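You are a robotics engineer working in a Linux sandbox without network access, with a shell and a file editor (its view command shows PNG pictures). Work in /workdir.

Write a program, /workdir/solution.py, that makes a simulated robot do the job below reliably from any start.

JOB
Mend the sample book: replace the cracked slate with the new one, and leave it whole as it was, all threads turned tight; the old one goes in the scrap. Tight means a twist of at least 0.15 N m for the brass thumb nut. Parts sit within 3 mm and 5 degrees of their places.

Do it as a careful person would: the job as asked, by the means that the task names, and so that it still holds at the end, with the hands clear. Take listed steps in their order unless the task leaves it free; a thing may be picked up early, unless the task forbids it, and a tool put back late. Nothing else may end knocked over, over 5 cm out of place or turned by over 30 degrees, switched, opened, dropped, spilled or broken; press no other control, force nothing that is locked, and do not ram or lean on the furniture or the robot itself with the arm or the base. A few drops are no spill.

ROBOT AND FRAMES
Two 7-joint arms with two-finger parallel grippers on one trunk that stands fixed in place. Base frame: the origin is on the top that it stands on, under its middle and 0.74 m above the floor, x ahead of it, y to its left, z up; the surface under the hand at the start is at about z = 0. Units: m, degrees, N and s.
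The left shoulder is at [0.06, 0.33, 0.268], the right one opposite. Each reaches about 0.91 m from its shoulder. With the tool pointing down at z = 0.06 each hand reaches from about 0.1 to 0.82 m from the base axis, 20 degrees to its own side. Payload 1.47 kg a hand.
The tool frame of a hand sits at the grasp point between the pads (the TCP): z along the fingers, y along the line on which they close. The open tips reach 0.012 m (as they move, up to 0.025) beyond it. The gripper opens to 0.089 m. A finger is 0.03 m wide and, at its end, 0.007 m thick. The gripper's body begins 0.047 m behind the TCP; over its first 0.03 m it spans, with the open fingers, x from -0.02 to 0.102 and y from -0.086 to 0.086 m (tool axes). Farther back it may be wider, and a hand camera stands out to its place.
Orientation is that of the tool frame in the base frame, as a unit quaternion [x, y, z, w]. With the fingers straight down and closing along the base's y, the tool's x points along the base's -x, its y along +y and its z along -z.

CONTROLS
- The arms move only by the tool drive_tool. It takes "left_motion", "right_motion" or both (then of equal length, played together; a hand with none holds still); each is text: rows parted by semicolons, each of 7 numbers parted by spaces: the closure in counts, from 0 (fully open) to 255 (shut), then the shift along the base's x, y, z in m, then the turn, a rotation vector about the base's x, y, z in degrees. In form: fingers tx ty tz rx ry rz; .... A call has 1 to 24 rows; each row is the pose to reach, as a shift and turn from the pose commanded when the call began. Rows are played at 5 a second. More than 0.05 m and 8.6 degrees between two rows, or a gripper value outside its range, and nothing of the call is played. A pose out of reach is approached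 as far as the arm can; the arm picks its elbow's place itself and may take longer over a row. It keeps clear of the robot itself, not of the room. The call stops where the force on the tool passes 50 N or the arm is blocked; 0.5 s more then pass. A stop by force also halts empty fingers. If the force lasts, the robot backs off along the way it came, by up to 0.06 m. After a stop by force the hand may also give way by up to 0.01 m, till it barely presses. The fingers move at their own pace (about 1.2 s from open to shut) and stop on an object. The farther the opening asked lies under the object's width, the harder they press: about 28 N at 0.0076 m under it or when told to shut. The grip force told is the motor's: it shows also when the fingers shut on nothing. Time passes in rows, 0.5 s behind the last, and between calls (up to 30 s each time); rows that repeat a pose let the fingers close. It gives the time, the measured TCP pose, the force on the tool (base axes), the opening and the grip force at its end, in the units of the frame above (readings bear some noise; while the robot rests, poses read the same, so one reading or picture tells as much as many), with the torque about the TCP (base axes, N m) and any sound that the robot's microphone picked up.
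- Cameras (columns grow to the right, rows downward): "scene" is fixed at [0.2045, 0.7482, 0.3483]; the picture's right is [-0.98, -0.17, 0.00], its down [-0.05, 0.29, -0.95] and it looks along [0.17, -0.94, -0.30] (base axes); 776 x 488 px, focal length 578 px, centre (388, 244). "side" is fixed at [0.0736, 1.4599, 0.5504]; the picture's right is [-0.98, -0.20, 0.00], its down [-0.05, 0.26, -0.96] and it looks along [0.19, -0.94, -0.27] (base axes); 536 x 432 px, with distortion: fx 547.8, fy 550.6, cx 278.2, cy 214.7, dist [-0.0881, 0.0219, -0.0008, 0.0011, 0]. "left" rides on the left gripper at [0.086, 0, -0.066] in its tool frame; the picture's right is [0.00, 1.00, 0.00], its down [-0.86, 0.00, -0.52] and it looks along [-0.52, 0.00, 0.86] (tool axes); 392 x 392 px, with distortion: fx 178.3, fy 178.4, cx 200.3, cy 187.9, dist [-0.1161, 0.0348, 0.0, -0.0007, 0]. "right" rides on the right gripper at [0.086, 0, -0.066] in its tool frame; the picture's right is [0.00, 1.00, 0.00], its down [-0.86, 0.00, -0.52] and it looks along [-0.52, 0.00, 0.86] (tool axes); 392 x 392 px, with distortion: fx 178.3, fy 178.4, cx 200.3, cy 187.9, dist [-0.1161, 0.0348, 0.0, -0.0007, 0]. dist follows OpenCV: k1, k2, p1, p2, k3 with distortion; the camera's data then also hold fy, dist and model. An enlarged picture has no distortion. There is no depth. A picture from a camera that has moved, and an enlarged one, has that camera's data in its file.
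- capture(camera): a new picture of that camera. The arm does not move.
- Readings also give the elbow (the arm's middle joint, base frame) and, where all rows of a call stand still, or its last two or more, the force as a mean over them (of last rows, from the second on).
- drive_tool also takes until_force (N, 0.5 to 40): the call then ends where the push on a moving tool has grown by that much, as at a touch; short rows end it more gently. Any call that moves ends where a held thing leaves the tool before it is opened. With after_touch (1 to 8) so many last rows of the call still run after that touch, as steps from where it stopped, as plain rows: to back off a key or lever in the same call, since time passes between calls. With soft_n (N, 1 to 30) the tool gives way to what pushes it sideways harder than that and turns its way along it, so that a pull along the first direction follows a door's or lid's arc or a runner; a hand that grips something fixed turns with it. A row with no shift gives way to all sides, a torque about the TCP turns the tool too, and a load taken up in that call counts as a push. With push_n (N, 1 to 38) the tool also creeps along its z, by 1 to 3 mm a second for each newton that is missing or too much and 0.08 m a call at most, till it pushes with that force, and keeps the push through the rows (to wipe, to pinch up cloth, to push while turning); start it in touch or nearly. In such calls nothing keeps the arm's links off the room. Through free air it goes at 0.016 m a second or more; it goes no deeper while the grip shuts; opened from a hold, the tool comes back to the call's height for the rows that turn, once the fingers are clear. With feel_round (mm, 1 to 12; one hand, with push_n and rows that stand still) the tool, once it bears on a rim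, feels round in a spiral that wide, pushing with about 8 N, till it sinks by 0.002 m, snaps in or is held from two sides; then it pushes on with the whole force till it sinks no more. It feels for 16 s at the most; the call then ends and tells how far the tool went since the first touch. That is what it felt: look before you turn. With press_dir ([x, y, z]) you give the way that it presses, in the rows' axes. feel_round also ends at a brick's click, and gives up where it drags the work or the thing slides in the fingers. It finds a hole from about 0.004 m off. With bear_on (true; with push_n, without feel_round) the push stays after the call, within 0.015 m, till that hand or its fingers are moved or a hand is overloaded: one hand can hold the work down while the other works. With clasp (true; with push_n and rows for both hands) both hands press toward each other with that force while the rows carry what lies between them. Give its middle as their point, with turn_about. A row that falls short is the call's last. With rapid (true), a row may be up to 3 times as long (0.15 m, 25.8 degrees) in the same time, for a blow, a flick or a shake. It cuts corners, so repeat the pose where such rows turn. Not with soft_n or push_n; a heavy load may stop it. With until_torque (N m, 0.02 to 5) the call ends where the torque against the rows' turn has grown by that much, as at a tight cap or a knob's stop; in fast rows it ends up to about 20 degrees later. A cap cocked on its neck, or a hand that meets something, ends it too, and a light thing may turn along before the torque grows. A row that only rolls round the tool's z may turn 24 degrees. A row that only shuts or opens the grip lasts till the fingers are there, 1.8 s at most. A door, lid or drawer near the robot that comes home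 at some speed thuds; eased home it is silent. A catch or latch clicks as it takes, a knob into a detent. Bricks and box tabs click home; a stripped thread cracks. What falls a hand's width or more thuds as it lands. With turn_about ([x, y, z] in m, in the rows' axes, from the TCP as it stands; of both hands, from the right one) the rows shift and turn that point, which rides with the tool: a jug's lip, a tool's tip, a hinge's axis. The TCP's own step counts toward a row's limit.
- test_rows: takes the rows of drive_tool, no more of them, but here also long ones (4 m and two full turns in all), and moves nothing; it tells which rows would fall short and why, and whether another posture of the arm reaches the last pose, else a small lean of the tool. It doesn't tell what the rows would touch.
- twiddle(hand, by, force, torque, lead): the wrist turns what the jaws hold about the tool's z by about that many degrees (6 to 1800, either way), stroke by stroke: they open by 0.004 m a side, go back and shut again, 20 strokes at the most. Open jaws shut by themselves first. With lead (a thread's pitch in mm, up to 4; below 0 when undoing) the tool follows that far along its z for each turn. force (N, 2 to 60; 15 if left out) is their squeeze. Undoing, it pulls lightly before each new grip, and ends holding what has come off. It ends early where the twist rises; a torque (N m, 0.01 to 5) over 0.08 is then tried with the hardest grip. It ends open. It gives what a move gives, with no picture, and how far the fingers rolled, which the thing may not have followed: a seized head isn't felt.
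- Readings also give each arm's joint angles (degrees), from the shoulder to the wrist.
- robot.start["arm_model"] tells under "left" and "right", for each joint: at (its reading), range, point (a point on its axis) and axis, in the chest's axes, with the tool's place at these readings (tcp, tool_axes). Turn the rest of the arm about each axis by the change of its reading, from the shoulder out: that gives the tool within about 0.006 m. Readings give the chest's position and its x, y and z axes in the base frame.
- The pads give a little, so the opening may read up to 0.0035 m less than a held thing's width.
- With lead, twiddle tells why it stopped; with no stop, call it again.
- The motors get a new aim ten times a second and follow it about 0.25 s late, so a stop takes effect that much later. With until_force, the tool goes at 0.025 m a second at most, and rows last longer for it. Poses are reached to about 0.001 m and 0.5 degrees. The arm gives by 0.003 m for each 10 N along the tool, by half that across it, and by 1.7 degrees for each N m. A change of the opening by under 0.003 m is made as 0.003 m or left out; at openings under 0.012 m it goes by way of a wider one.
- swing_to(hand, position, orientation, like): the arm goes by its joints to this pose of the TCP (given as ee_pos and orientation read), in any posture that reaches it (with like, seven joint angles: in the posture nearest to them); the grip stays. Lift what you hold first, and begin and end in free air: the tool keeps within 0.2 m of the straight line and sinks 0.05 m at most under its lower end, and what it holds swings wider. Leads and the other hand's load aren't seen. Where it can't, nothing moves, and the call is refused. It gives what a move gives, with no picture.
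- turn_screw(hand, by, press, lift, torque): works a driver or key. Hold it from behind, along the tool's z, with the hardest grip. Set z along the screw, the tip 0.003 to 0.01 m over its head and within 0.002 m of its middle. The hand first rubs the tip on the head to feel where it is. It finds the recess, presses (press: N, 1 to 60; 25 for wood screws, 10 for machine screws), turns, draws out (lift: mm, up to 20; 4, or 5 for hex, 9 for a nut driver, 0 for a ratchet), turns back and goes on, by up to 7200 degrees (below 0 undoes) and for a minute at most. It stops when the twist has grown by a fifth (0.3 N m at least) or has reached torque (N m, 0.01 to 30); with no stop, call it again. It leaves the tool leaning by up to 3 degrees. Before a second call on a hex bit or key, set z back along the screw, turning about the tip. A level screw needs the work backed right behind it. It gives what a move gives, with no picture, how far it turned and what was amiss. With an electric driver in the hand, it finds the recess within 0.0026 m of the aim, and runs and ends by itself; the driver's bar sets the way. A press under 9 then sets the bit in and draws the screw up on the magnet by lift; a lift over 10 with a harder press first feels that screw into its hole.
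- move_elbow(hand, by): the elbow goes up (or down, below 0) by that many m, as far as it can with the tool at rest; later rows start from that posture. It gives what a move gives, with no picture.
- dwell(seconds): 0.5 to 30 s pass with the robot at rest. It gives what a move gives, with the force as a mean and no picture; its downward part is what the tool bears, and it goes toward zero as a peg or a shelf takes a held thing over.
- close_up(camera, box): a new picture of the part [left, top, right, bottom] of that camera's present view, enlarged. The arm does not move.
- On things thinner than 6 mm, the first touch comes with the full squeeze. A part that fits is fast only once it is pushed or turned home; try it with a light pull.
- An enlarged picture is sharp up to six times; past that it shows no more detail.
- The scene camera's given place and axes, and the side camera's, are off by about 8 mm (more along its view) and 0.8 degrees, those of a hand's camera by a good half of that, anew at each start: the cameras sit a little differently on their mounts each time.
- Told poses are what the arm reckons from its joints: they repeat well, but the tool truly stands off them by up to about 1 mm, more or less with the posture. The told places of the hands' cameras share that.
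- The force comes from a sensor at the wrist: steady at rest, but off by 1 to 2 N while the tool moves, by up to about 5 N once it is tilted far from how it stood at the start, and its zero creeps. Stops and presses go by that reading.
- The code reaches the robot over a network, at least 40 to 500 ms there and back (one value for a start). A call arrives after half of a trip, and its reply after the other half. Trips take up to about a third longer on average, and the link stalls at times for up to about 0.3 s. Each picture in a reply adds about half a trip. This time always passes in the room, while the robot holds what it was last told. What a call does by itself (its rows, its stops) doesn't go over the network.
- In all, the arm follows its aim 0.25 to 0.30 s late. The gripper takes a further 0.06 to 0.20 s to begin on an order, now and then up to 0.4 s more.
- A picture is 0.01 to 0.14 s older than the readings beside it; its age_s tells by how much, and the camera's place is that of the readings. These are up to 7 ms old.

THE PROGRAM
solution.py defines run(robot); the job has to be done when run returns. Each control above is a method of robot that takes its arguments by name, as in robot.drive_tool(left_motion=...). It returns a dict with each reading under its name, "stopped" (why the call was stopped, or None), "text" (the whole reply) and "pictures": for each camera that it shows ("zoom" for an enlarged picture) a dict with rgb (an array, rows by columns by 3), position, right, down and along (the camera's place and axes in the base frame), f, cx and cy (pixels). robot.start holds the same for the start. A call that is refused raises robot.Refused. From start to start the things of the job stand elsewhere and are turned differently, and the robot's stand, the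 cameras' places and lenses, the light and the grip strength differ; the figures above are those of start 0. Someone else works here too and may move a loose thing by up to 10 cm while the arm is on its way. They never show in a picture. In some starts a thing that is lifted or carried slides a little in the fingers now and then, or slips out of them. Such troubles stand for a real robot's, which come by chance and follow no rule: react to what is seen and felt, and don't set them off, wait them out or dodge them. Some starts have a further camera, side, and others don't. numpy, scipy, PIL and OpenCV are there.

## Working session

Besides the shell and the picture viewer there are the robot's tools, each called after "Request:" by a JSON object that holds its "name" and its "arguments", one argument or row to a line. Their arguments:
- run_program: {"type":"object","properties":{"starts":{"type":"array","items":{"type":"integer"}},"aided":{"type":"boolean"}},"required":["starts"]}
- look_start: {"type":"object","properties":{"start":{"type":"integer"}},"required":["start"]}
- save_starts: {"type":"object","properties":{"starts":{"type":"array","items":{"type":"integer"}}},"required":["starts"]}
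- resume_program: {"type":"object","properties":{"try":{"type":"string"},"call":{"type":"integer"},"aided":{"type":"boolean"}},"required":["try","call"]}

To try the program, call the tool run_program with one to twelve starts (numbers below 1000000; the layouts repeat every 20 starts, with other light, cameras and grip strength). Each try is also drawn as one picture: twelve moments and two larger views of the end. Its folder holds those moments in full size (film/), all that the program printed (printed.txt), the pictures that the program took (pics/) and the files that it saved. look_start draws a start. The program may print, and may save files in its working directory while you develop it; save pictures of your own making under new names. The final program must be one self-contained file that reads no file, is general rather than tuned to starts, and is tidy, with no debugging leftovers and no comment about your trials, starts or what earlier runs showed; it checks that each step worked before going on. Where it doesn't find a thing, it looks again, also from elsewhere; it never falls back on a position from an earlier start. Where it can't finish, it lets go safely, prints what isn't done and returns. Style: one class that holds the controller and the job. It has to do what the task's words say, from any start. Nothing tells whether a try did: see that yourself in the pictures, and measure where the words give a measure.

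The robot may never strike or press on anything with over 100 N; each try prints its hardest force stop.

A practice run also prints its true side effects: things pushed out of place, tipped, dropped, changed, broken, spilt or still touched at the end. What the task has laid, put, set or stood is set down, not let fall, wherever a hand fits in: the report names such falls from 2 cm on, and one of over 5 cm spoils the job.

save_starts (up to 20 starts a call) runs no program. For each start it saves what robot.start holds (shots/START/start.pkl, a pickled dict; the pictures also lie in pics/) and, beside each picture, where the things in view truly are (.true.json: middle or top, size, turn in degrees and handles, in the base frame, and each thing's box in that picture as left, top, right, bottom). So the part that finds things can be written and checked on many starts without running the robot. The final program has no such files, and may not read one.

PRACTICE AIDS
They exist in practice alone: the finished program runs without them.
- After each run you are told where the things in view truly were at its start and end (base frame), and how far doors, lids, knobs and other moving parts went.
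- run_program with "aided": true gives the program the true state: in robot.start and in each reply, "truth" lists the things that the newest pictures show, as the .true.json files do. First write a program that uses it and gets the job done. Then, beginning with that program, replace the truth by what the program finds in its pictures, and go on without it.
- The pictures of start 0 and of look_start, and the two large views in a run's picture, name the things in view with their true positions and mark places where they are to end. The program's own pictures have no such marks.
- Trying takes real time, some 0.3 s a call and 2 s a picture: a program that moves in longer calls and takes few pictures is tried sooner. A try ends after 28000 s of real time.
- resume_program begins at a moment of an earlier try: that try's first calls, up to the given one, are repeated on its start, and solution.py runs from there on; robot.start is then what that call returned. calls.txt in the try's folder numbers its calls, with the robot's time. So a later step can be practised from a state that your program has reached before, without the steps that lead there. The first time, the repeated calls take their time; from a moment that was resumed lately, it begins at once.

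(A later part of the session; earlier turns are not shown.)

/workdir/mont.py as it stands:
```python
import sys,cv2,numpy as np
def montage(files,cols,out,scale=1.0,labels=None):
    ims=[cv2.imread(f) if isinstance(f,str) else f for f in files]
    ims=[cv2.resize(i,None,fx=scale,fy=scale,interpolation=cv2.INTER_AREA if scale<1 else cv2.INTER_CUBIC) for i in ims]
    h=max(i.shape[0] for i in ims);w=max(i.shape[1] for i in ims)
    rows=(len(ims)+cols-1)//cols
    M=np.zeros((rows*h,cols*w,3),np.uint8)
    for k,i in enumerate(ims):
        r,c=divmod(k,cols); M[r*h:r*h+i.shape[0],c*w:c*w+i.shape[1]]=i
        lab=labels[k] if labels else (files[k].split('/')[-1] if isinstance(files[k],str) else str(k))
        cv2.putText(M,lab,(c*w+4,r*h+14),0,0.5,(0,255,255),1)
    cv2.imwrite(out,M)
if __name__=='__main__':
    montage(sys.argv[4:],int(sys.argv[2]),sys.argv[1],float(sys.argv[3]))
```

View /workdir/v/a.png

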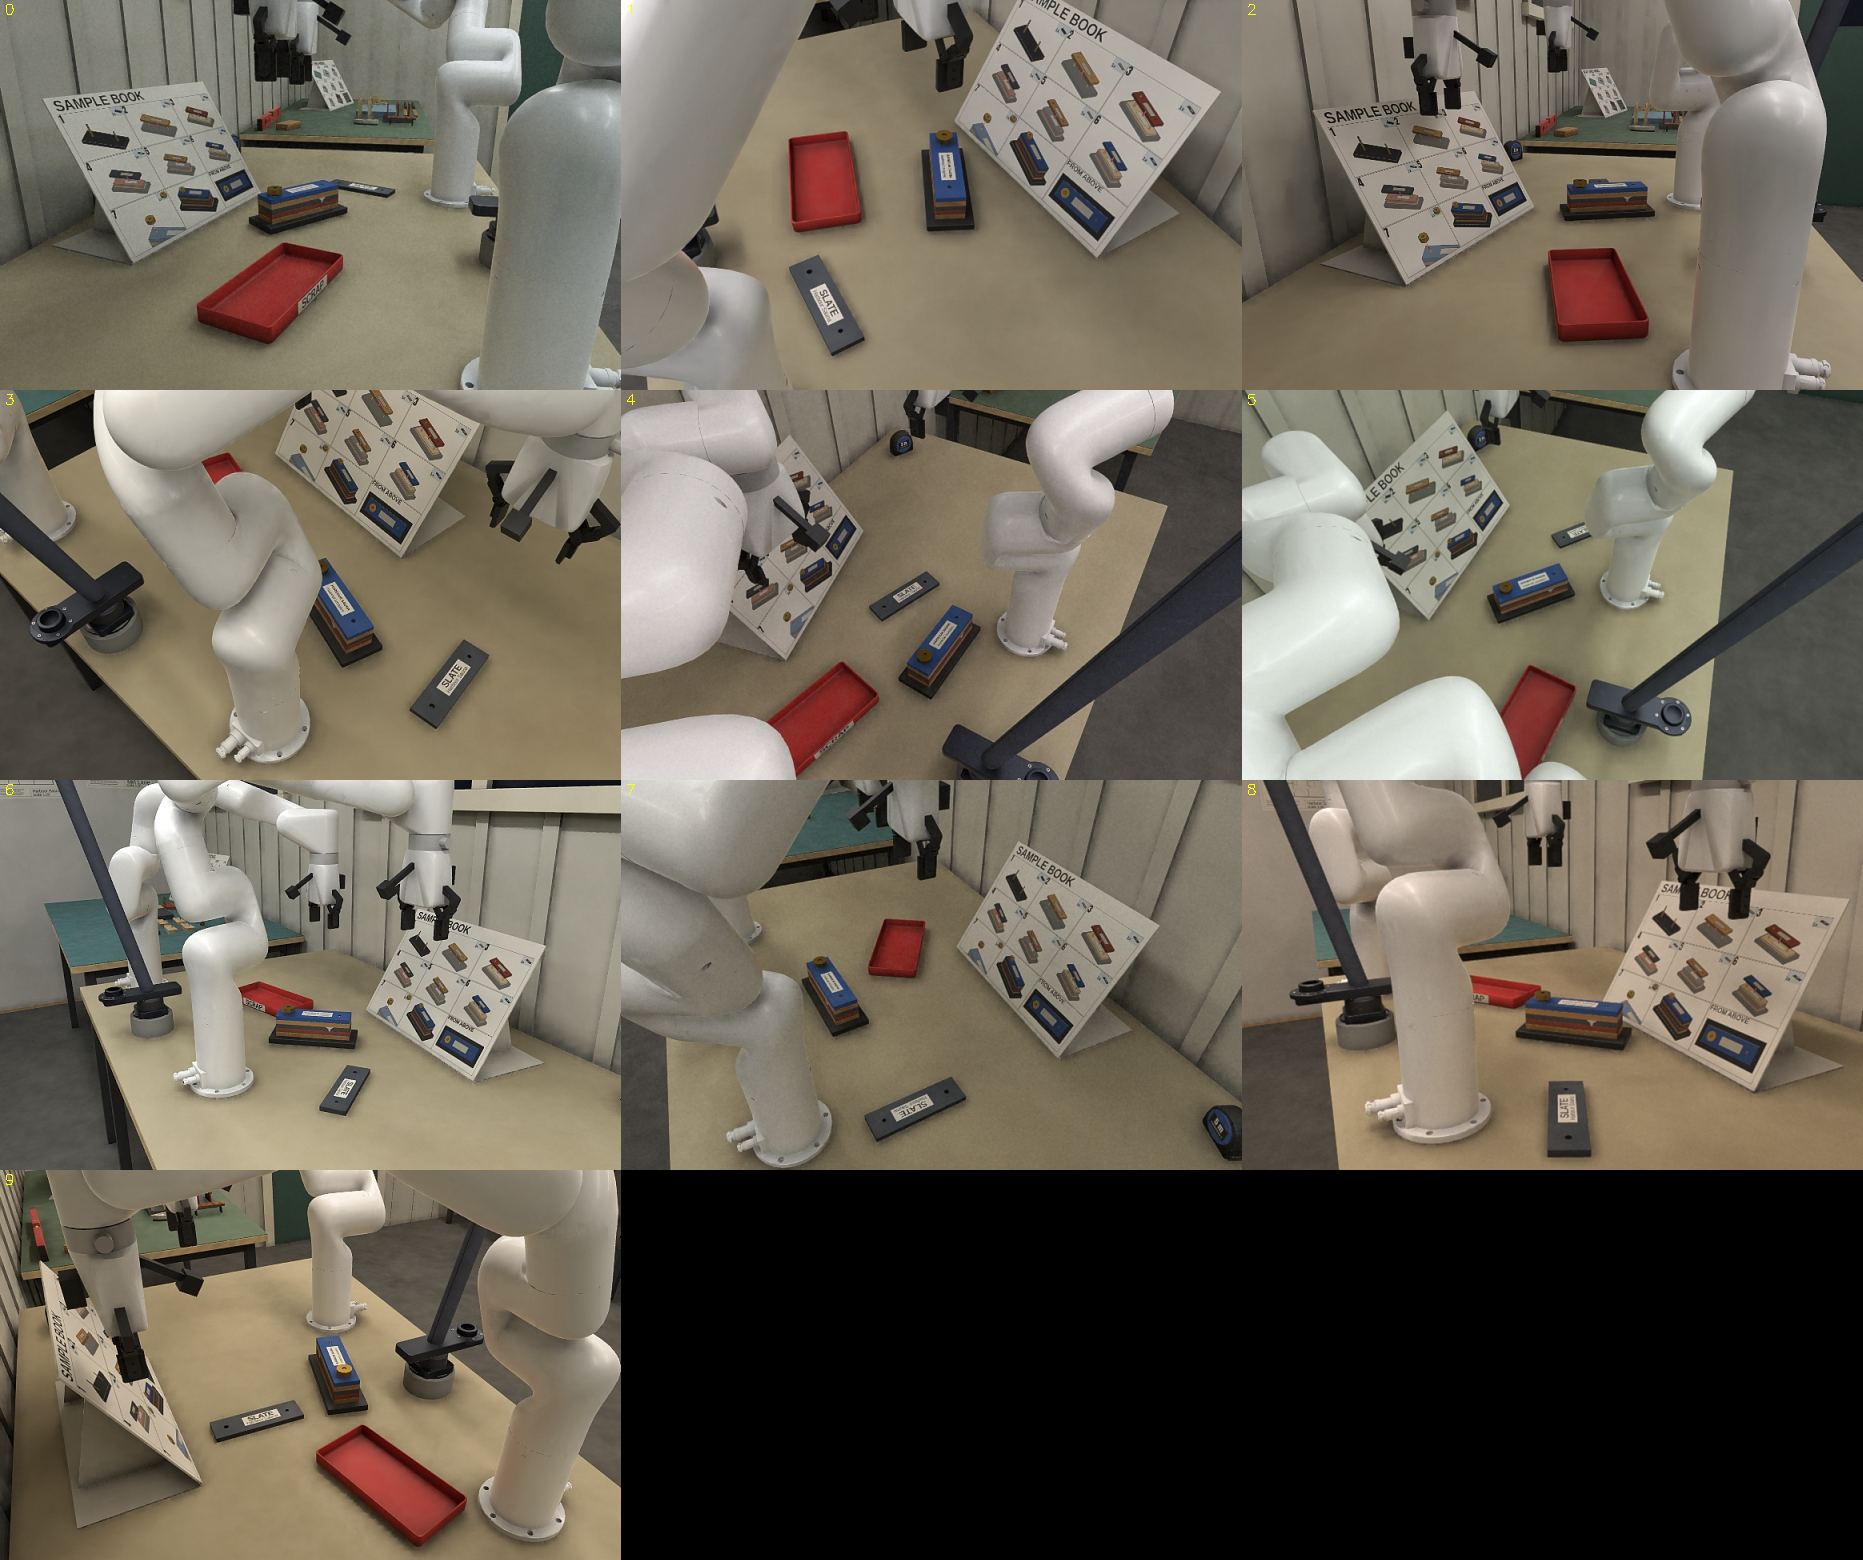

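View /workdir/v/b.png

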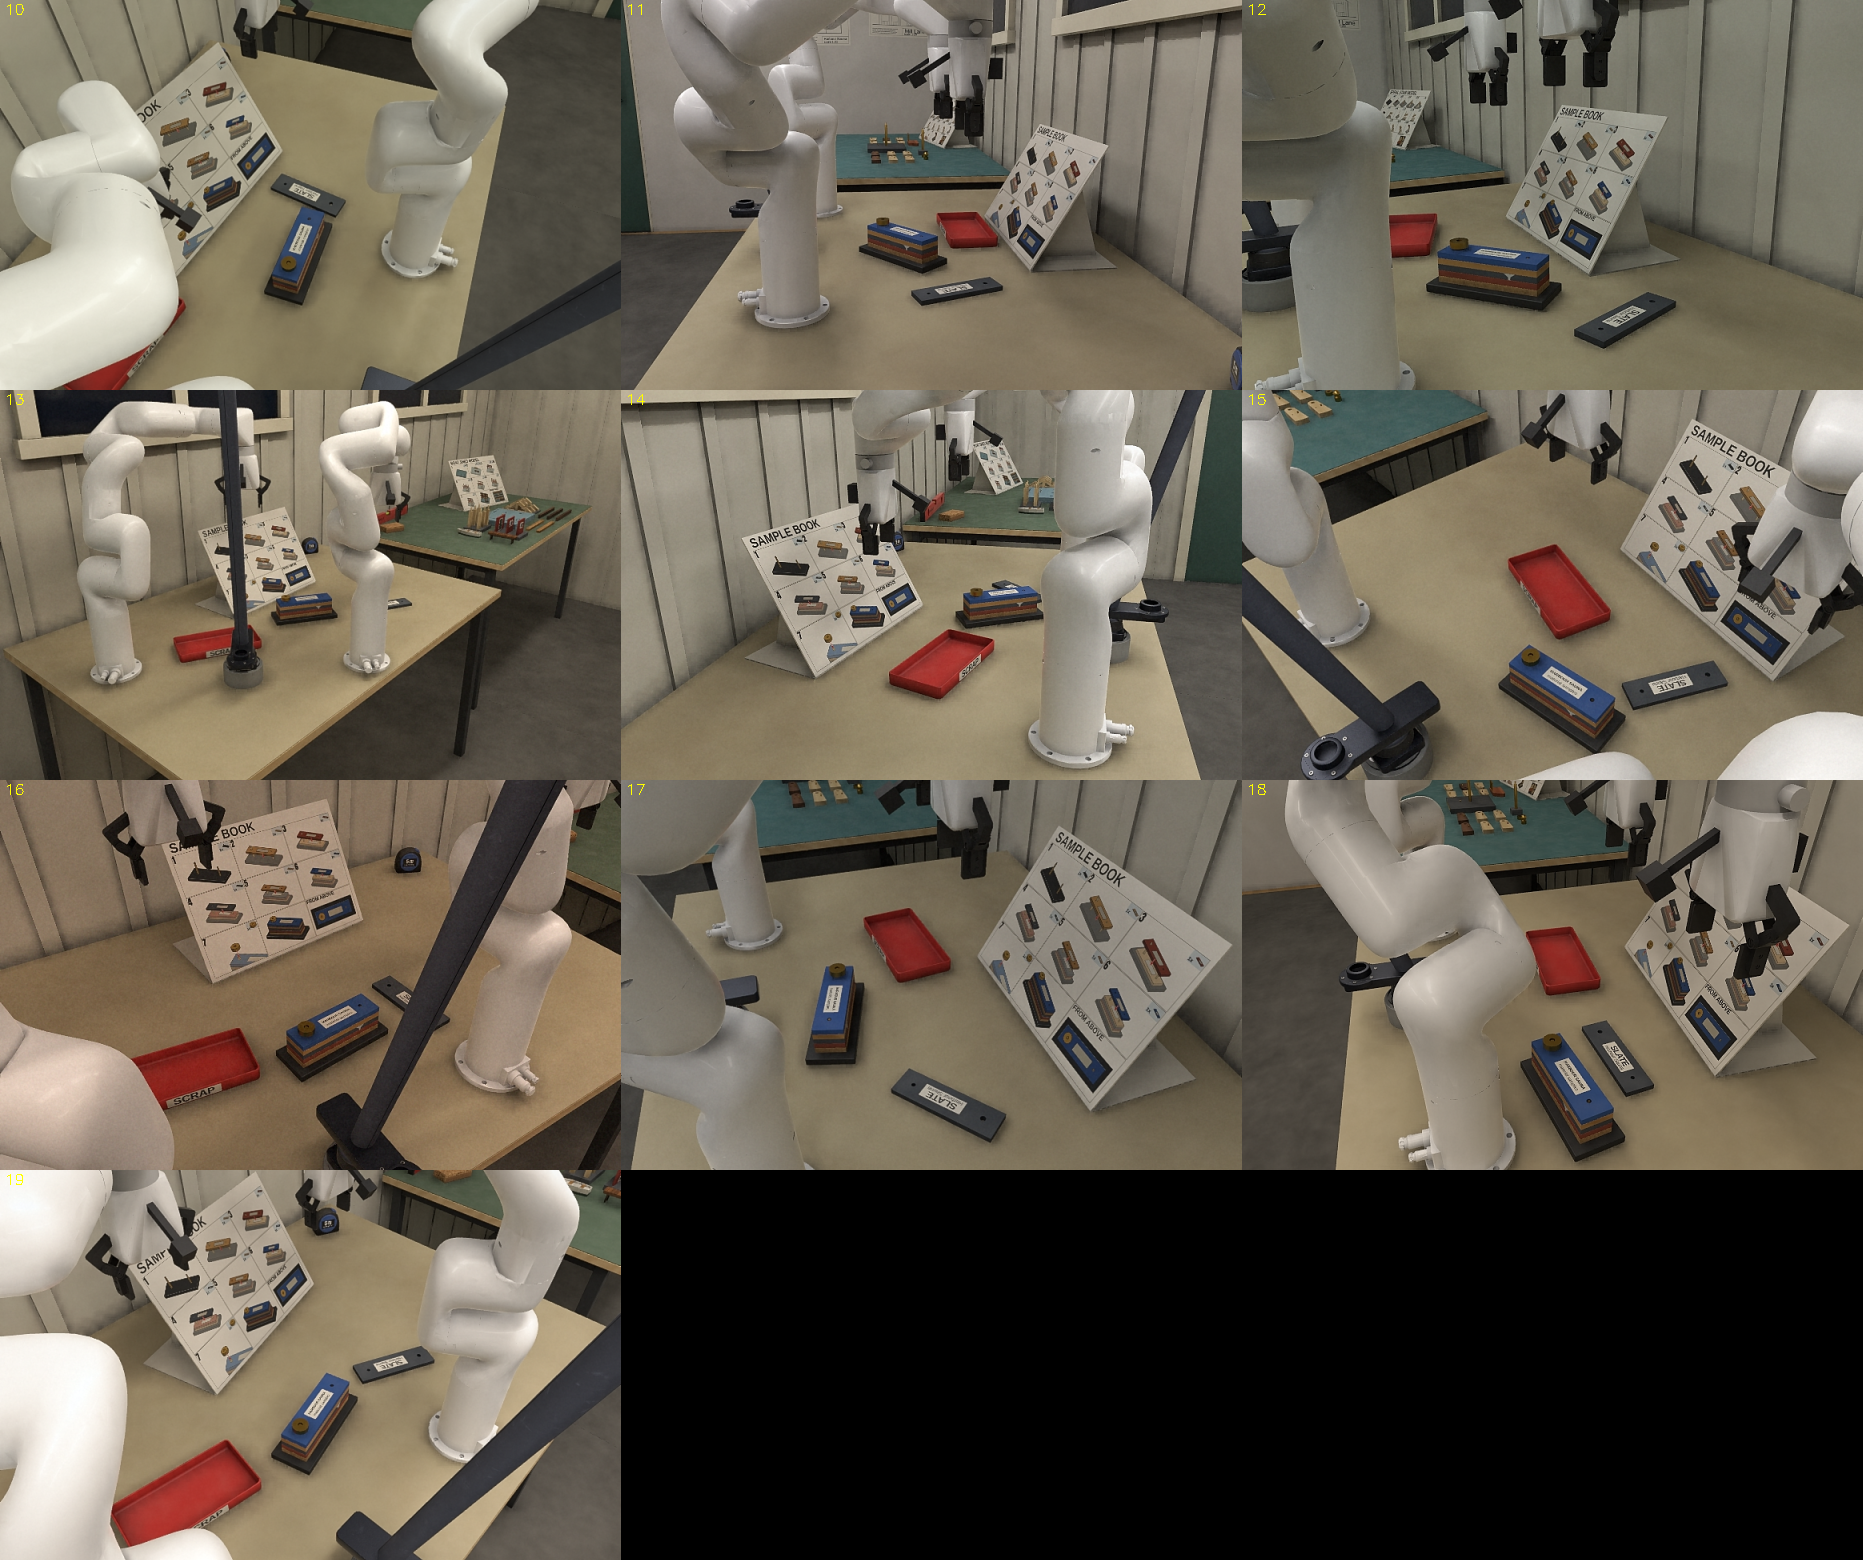

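View /workdir/v/c.png

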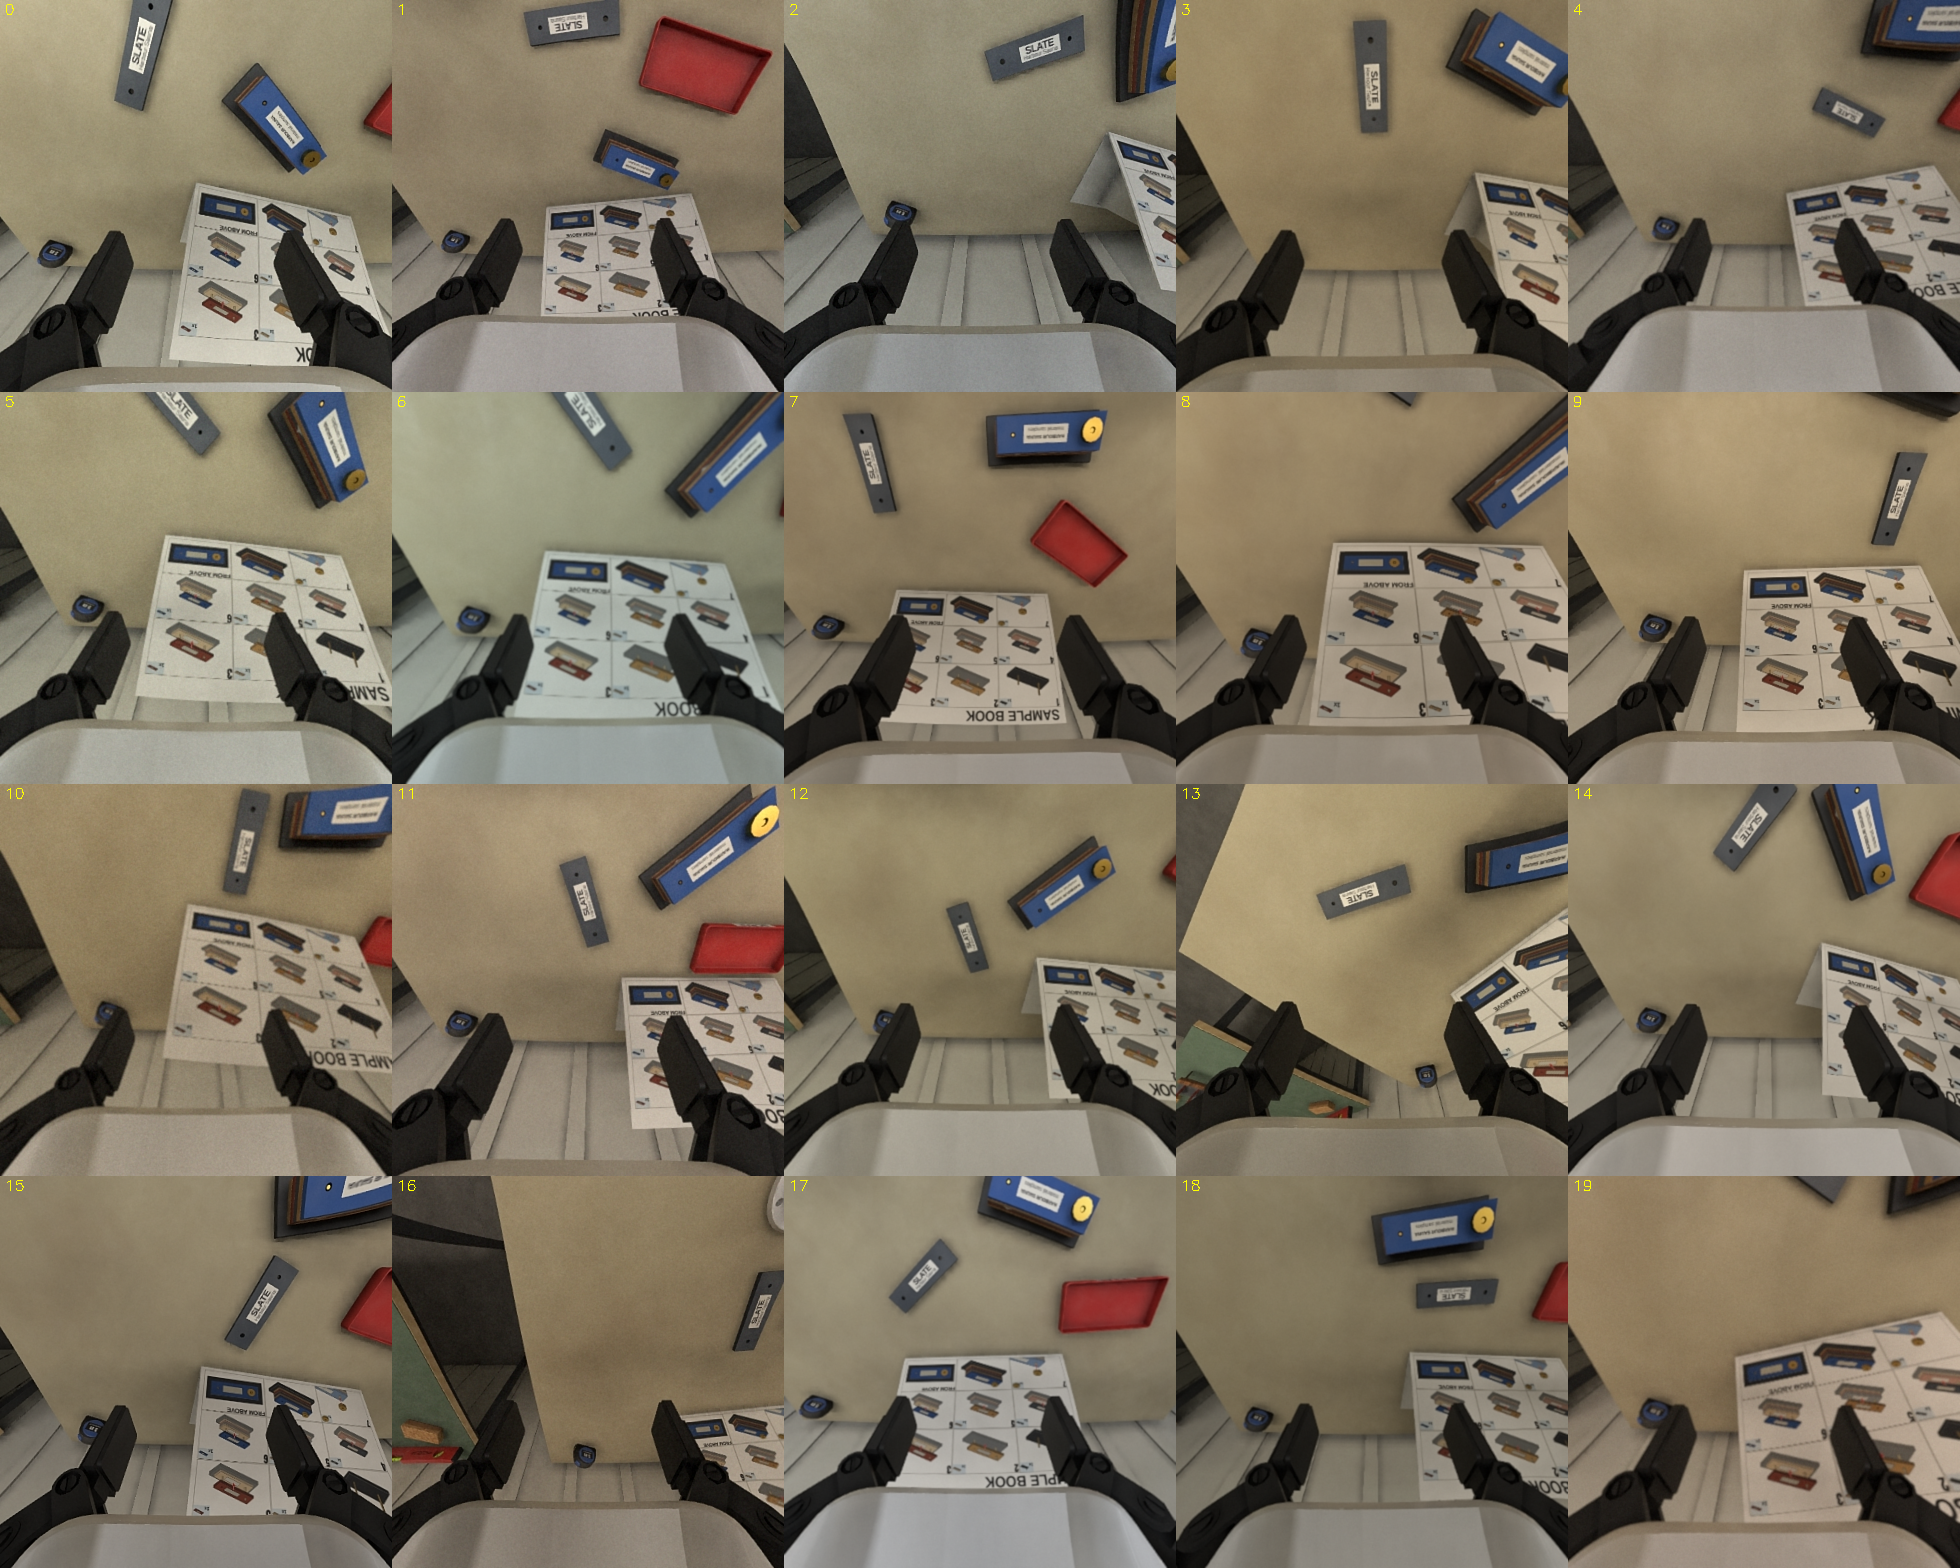

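```bash
cd /workdir; cat > solution.py <<'E'
import numpy as np, cv2, json
def run(robot):
    for t in robot.start['truth'] if 'truth' in robot.start else []: print(t)
    r=robot.close_up(camera='scene',box=[60,100,330,335])
    print(r['text']); print({k:(v if k!='rgb' else v.shape) for k,v in r['pictures']['zoom'].items()})
    robot.close_up(camera='scene',box=[60,130,200,230])
    robot.close_up(camera='scene',box=[140,100,300,220])
    robot.close_up(camera='scene',box=[120,220,260,335])
    robot.close_up(camera='scene',box=[200,190,330,300])
    robot.close_up(camera='scene',box=[300,210,450,300])
    r=robot.close_up(camera='right',box=[210,55,340,185])
    print(r['text']); print({k:(v if k!='rgb' else v.shape) for k,v in r['pictures']['zoom'].items()})
    r=robot.close_up(camera='right',box=[90,0,210,120])
    r=robot.drive_tool(right_motion='0 0 0 0.01 0 0 0')
    print(r['text']); print(r.keys(), r['pictures'].keys())
    r=robot.test_rows(right_motion='0 0 0.3 0.0 0 0 0;0 -0.2 0.5 -0.2 0 0 90;0 0.9 0.3 0.0 0 0 0')
    print(r)
    r=robot.dwell(seconds=0.5)
    print(r)
    print(dir(robot))
E
```

```text
(no output)
```

Request:
{"name": "run_program", "arguments": {
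  "starts": [0],
  "aided": true
}}

```text
start 0: the program ran to its end; ended at 7 s after 11 calls; force stops 0; side effects: none; picture: runs/002_start0/film.png
truly, at the start (base frame, m): sample book back middle [0.387, -0.143, 0.039], turned -132.0 degrees; cork sample middle [0.387, -0.143, 0.021], turned -132.0 degrees; brick sample middle [0.387, -0.143, 0.031], turned -132.0 degrees; new slate middle [0.276, -0.373, 0.005], turned 157.0 degrees; oak sample middle [0.387, -0.143, 0.051], turned -132.0 degrees; sample book cover middle [0.387, -0.143, 0.061], turned -132.0 degrees; brass thumb nut middle [0.427, -0.099, 0.073], turned -132.0 degrees; cracked slate middle [0.387, -0.143, 0.041], turned -132.0 degrees; scrap top [0.359, 0.162, 0.004], turned -107.0 degrees; scrap tray middle [0.359, 0.162, 0.013], turned -107.0 degrees; sample book leaflet middle [0.656, -0.11, 0.133], turned -104.0 degrees
truly, at the end (base frame, m): sample book back middle [0.387, -0.143, 0.039], turned -132.0 degrees; cork sample middle [0.387, -0.143, 0.021], turned -132.0 degrees; brick sample middle [0.387, -0.143, 0.031], turned -132.0 degrees; new slate middle [0.276, -0.373, 0.005], turned 157.0 degrees; oak sample middle [0.387, -0.143, 0.051], turned -132.0 degrees; sample book cover middle [0.387, -0.143, 0.061], turned -132.0 degrees; brass thumb nut middle [0.427, -0.099, 0.073], turned -132.0 degrees; cracked slate middle [0.387, -0.143, 0.041], turned -132.0 degrees; scrap top [0.359, 0.162, 0.004], turned -107.0 degrees; scrap tray middle [0.359, 0.162, 0.013], turned -107.0 degrees; sample book leaflet middle [0.656, -0.11, 0.133], turned -104.0 degrees
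ight_ee_pos': [0.4071, -0.2787, 0.2907], 'right_orientation': [0.0, 1.0, 0.0, 0.0], 'right_wrist_force': [-0.3, -0.2, 0.0], 'right_mean force': [-0.28, -0.15, -0.02], 'right_moment': [0.03, -0.05, 0.0], 'right_grip_width': 0.0888, 'right_gripper_force': 0.0, 'right_joint angles': [83.1, -50.9, -51.8, 127.7, -37.5, 89.6, -135.3], 'right_elbow': [0.0761, -0.54, 0.4781], 'chest position': [-0.0002, -0.0001, 0.2679], 'chest axes': [[1.0, 0.0, 0.0], [0.0, 1.0, 0.0], [0.0, 0.0, 1.0]], 'truth': [{'name': 'sample book back', 'centre': [0.387, -0.143, 0.039], 'size': [0.2, 0.08, 0.078], 'yaw': -132.0, 'tilt': 0, 'foot_top_z': [0.0, 0.078]}, {'name': 'cork sample', 'centre': [0.387, -0.143, 0.021], 'size': [0.17, 0.05, 0.01], 'yaw': -132.0, 'tilt': 0, 'foot_top_z': [0.016, 0.026]}, {'name': 'brick sample', 'centre': [0.387, -0.143, 0.031], 'size': [0.17, 0.05, 0.01], 'yaw': -132.0, 'tilt': 0, 'foot_top_z': [0.026, 0.036]}, {'name': 'new slate', 'centre': [0.276, -0.373, 0.005], 'size': [0.17, 0.05, 0.01], 'yaw': 157.0, 'tilt': 0, 'foot_top_z': [0.0, 0.01]}, {'name': 'oak sample', 'centre': [0.387, -0.143, 0.051], 'size': [0.17, 0.05, 0.01], 'yaw': -132.0, 'tilt': 0, 'foot_top_z': [0.046, 0.056]}, {'name': 'sample book cover', 'centre': [0.387, -0.143, 0.061], 'size': [0.17, 0.05, 0.01], 'yaw': -132.0, 'tilt': 0, 'foot_top_z': [0.056, 0.066]}, {'name': 'brass thumb nut', 'centre': [0.427, -0.099, 0.073], 'size': [0.03, 0.03, 0.014], 'yaw': -132.0, 'tilt': 0, 'foot_top_z': [0.066, 0.08]}, {'name': 'cracked slate', 'centre': [0.387, -0.143, 0.041], 'size': [0.17, 0.05, 0.01], 'yaw': -132.0, 'tilt': 0, 'foot_top_z': [0.036, 0.046]}, {'name': 'scrap', 'top': [0.359, 0.162, 0.004], 'size': [0.224, 0.109], 'yaw': -107.0}, {'name': 'scrap tray', 'centre': [0.359, 0.162, 0.013], 'size': [0.23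, 0.115, 0.026], 'yaw': -107.0, 'tilt': 0, 'foot_top_z': [0.0, 0.026]}, {'name': 'sample book leaflet', 'centre': [0.656, -0.11, 0.133], 'size': [0.42, 0.193, 0.265], 'yaw': -104.0, 'tilt': 0, 'foot_top_z': [0.0, 0.265]}], 'pictures': {}}
['Refused', '__class__', '__delattr__', '__dict__', '__dir__', '__doc__', '__eq__', '__firstlineno__', '__format__', '__ge__', '__getattr__', '__getattribute__', '__getstate__', '__gt__', '__hash__', '__init__', '__init_subclass__', '__le__', '__lt__', '__module__', '__ne__', '__new__', '__reduce__', '__reduce_ex__', '__repr__', '__setattr__', '__sizeof__', '__static_attributes__', '__str__', '__subclasshook__', '__weakref__', '_answer', '_n', 'start']
```

```bash
cd /workdir; ls -R runs/002_start0 | head -50; cut -c1-700 runs/002_start0/printed.txt | sed -n 12,200p | grep -v "^left_\|^chest"; cat runs/002_start0/calls.txt
```

```text
runs/002_start0:
calls.txt
film
film.png
pics
printed.txt
solution.py

runs/002_start0/film:
00_0s.png
01_0s.png
02_0s.png
03_5s.png
04_5s.png
05_5s.png
06_5s.png
07_5s.png
08_5s.png
09_7s.png
10_7s.png
11_7s.png

runs/002_start0/pics:
000_left.json
000_left.png
000_right.json
000_right.png
000_scene.json
000_scene.png
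000_side.json
000_side.png
001_zoom.json
001_zoom.png
002_zoom.json
002_zoom.png
003_zoom.json
003_zoom.png
004_zoom.json
004_zoom.png
005_zoom.json
005_zoom.png
006_zoom.json
006_zoom.png
007_zoom.json
007_zoom.png
008_zoom.json
008_zoom.png
2.08 times; it has an f, cx and cy of its own
{'position': array([0.2045, 0.7482, 0.3483]), 'right': array([-0.9848, -0.1739,  0.    ]), 'down': array([-0.0518,  0.2935, -0.9545]), 'along': array([ 0.166 , -0.94  , -0.2981]), 'f': 1200.6, 'cx': 788.8, 'cy': 299.0, 'age_s': 0.031, 'rgb': (488, 776, 3)}
2.70 times; it has an f, cx and cy of its own
{'position': array([ 0.3205, -0.279 ,  0.3476]), 'right': array([5.e-04, 1.e+00, 2.e-03]), 'down': array([ 0.8557, -0.0015,  0.5175]), 'along': array([ 0.5175,  0.0015, -0.8557]), 'f': 481.8, 'cx': -26.4, 'cy': 398.3, 'age_s': 0.034, 'rgb': (392, 392, 3)}
time_s: 5.2
right_ee_pos: [0.4072, -0.2787, 0.2909]
right_orientation: [0.0, 1.0, 0.0, 0.0]
right_wrist_force: [-0.3, -0.1, 0.0]
right_moment: [0.0, -0.04, 0.0]
right_grip_width: 0.0888
right_gripper_force: 0.2
right_joint angles: [83.1, -50.9, -51.7, 127.7, -37.5, 89.6, -135.3]
right_elbow: [0.0761, -0.54, 0.4781]
right joints allow a turn about the tool's z of: [350.0, -80.0]
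dict_keys(['stopped', 'text', 'time_s', 'left_ee_pos', 'left_orientation', 'left_wrist_force', 'left_moment', 'left_grip_width', 'left_gripper_force', 'left_joint angles', 'left_elbow', 'right_ee_pos', 'right_orientation', 'right_wrist_force', 'right_moment', 'right_grip_width', 'right_gripper_force', 'right_joint angles', 'right_elbow', "right joints allow a turn about the tool's z of", 'chest position', 'chest axes', 'truth', 'pictures']) dict_keys([])
{'stopped': None, 'text': 'right hand would fall short: row 1, 2, 3 (row 1: the arm would meet the other arm; short by 0.069 m and 0.0 degrees; no clear posture reaches the last pose from here)', 'right hand would fall short': 'row 1, 2, 3 (row 1: the arm would meet the other arm; short by 0.069 m and 0.0 degrees; no clear posture reaches the last pose from here)', 'truth': [{'name': 'sample book back', 'centre': [0.387, -0.143, 0.039], 'size': [0.2, 0.08, 0.078], 'yaw': -132.0, 'tilt': 0, 'foot_top_z': [0.0, 0.078]}, {'name': 'cork sample', 'centre': [0.387, -0.143, 0.021], 'size': [0.17, 0.05, 0.01], 'yaw': -132.0, 'tilt': 0, 'foot_top_z': [0.016, 0.026]}, {'name': 'brick sample', 'centre'
{'stopped': None, 'text': 'time_s: 6.9\nleft_ee_pos: [0.3904, 0.0301, 0.3077]\nleft_orientation: [0.0, 1.0, 0.0, 0.0]\nleft_wrist_force: [0.0, -0.1, 0.1]\nleft_mean force: [0.08, -0.02, 0.06]\nleft_moment: [0.01, 0.0, 0.0]\nleft_grip_width: 0.0888\nleft_gripper_force: 0.1\nleft_joint angles: [32.5, -6.5, 9.1, 110.9, 1.1, 75.6, -138.6]\nleft_elbow: [0.0709, 0.3129, 0.5651]\nright_ee_pos: [0.4071, -0.2787, 0.2907]\nright_orientation: [0.0, 1.0, 0.0, 0.0]\nright_wrist_force: [-0.3, -0.2, 0.0]\nright_mean force: [-0.28, -0.15, -0.02]\nright_moment: [0.03, -0.05, 0.0]\nright_grip_width: 0.0888\nright_gripper_force: 0.0\nright_joint angles: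 [83.1, -50.9, -51.8, 127.7, -37.5, 89.6, -135.3]\nright_e
['Refused', '__class__', '__delattr__', '__dict__', '__dir__', '__doc__', '__eq__', '__firstlineno__', '__format__', '__ge__', '__getattr__', '__getattribute__', '__getstate__', '__gt__', '__hash__', '__init__', '__init_subclass__', '__le__', '__lt__', '__module__', '__ne__', '__new__', '__reduce__', '__reduce_ex__', '__repr__', '__setattr__', '__sizeof__', '__static_attributes__', '__str__', '__subclasshook__', '__weakref__', '_answer', '_n', 'start']
1 0.2 s close_up
2 0.8 s close_up
3 1.3 s close_up
4 1.8 s close_up
5 2.4 s close_up
6 2.9 s close_up
7 3.4 s close_up
8 3.9 s close_up
9 5.2 s drive_tool
10 5.6 s test_rows
11 6.9 s dwell
```

```bash
cd /workdir; python3 mont.py v/a.png 2 1 runs/002_start0/pics/00[1-6]_zoom.png; python3 mont.py v/b.png 2 1.5 runs/002_start0/pics/00[78]_zoom.png
```

```text
(no output)
```

View /workdir/v/a.png

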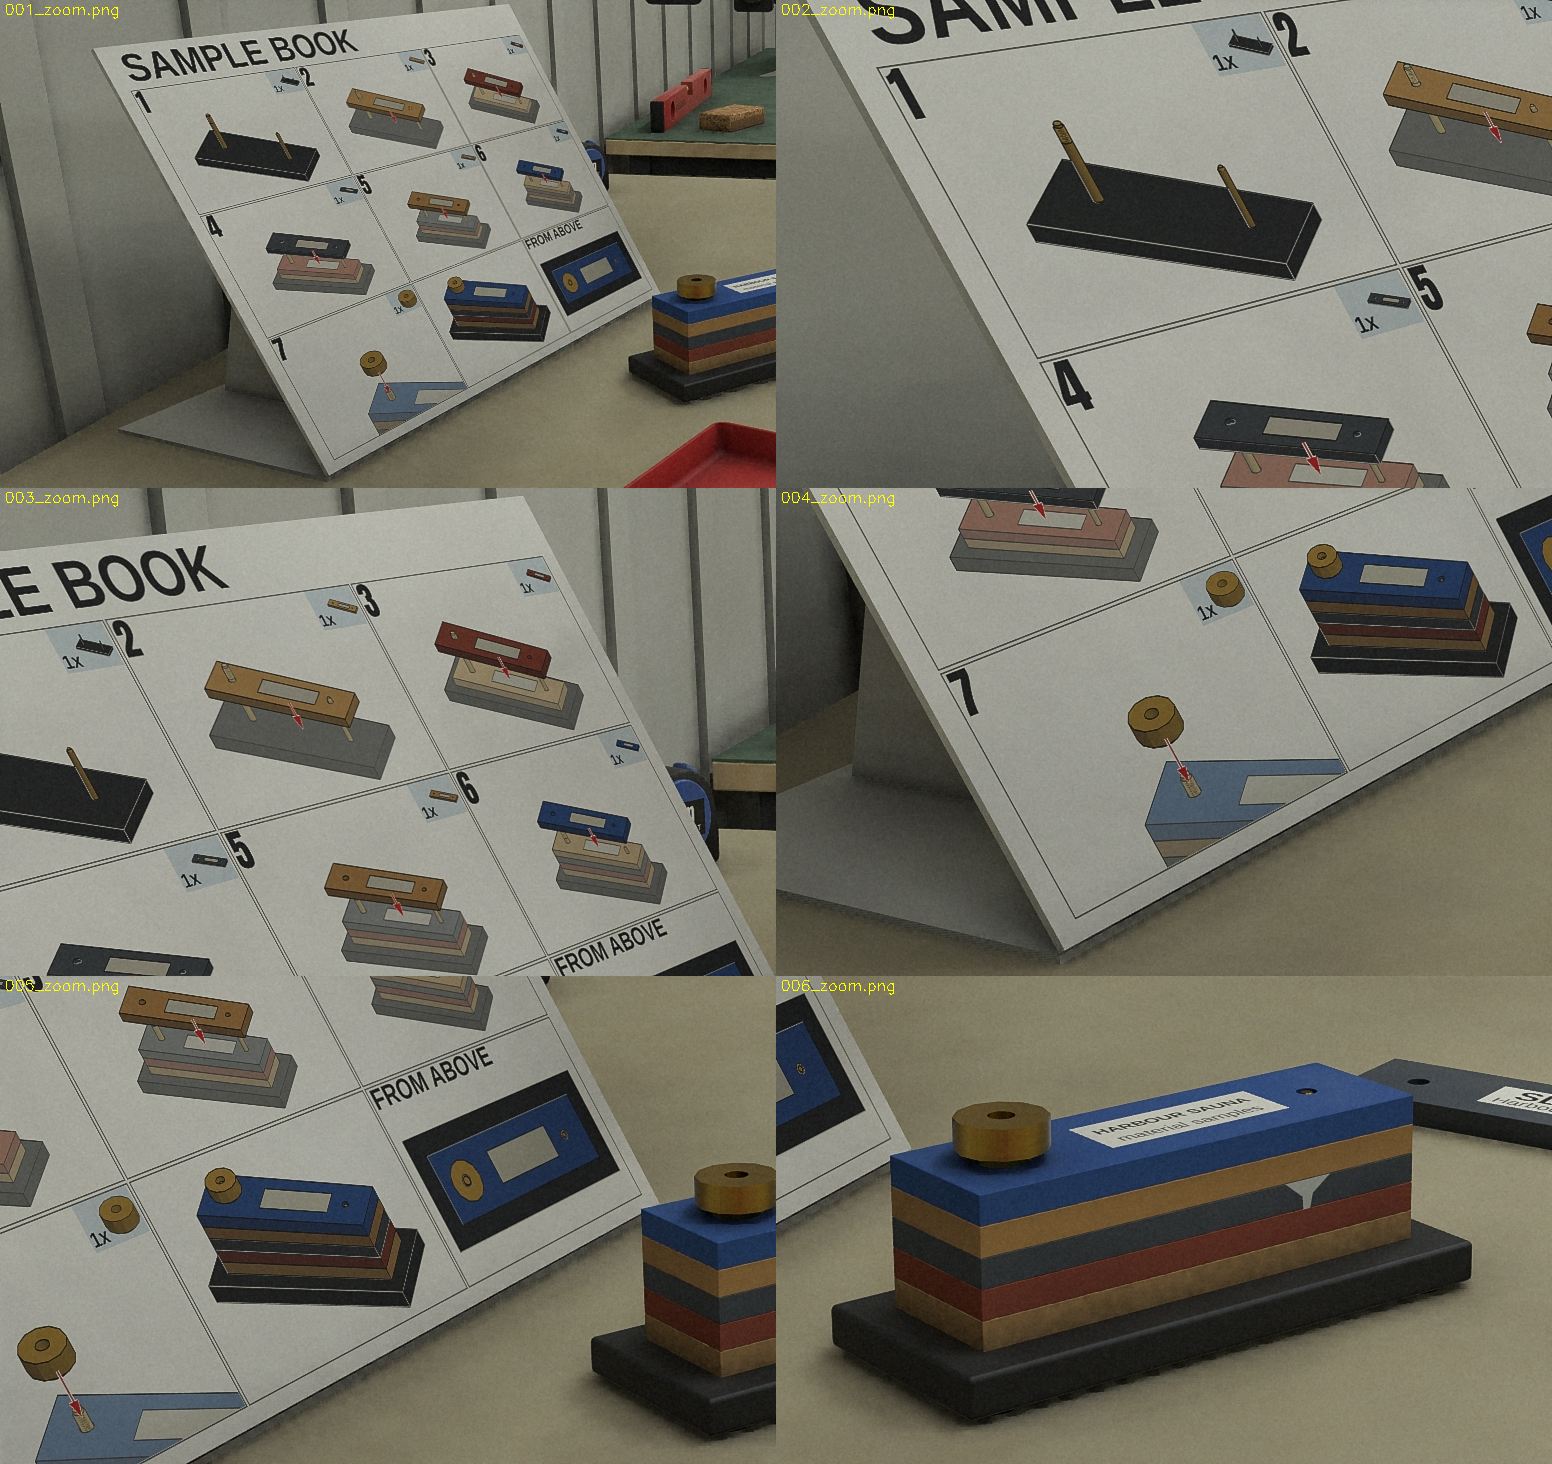

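View /workdir/v/b.png

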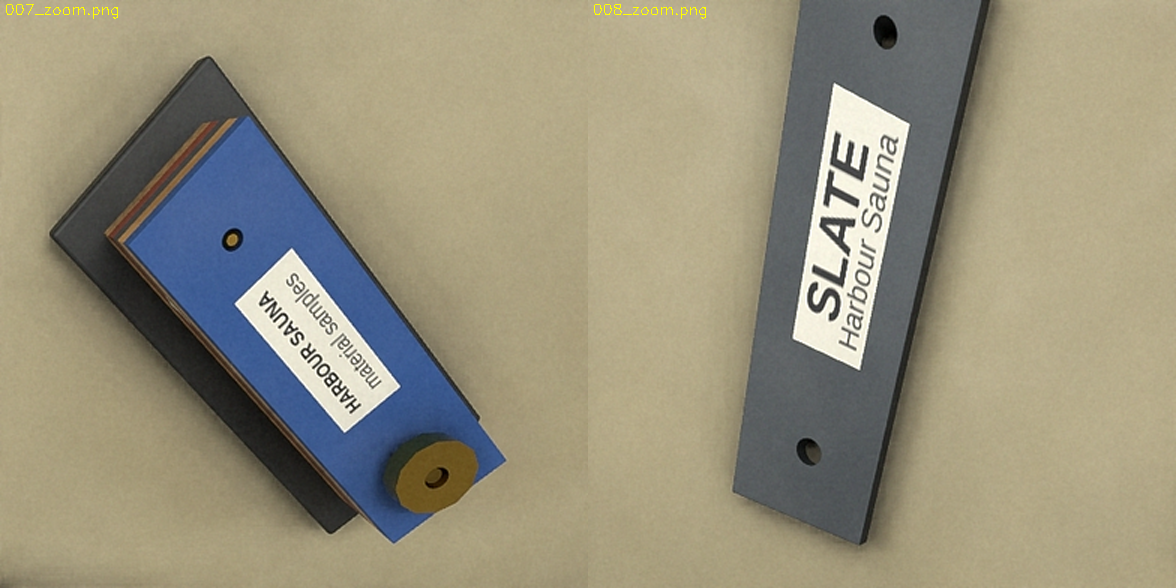

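```bash
cd /workdir; cat > cam.py <<'E'
import numpy as np, cv2, json
def load(base):
    p=json.load(open(base+'.json'))
    for k in ('position','right','down','along','dist'):
        if k in p: p[k]=np.array(p[k],float)
    p['rgb']=cv2.imread(base+'.png')[:,:,::-1].copy()
    return p
def project(p,X):
    X=np.asarray(X,float)-p['position']
    z=X@p['along']; x=X@p['right']/z; y=X@p['down']/z
    if 'dist' in p:
        k1,k2,p1,p2,k3=p['dist']; r2=x*x+y*y; g=1+k1*r2+k2*r2*r2+k3*r2**3
        x,y=x*g+2*p1*x*y+p2*(r2+2*x*x), y*g+p1*(r2+2*y*y)+2*p2*x*y
    return np.stack([p['f']*x+p['cx'],p.get('fy',p['f'])*y+p['cy']],-1)
def ortho(p,c,yaw,z,L,W,res):
    a=np.radians(yaw); u=np.array([np.cos(a),np.sin(a),0]); v=np.array([-np.sin(a),np.cos(a),0])
    xs=np.arange(-L/2,L/2,res)+res/2; ys=-(np.arange(-W/2,W/2,res)+res/2)
    P=np.array([c[0],c[1],z])+xs[None,:,None]*u+ys[:,None,None]*v
    uv=project(p,P).astype(np.float32)
    return cv2.remap(p['rgb'],uv[...,0],uv[...,1],cv2.INTER_CUBIC)
E
python3 -c "
from cam import *
a=ortho(load('runs/002_start0/pics/007_zoom'),[0.387,-0.143],-132,0.066,0.22,0.09,0.0002)
b=ortho(load('runs/002_start0/pics/008_zoom'),[0.276,-0.373],157,0.010,0.22,0.09,0.0002)
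M=np.vstack([a,b])[:,:,::-1].copy()
for x in range(0,1100,50): cv2.line(M,(x,0),(x,900),(0,255,0) if x!=550 else (0,0,255),1)
cv2.imwrite('v/a.png',M)
"
```

```text
(no output)
```

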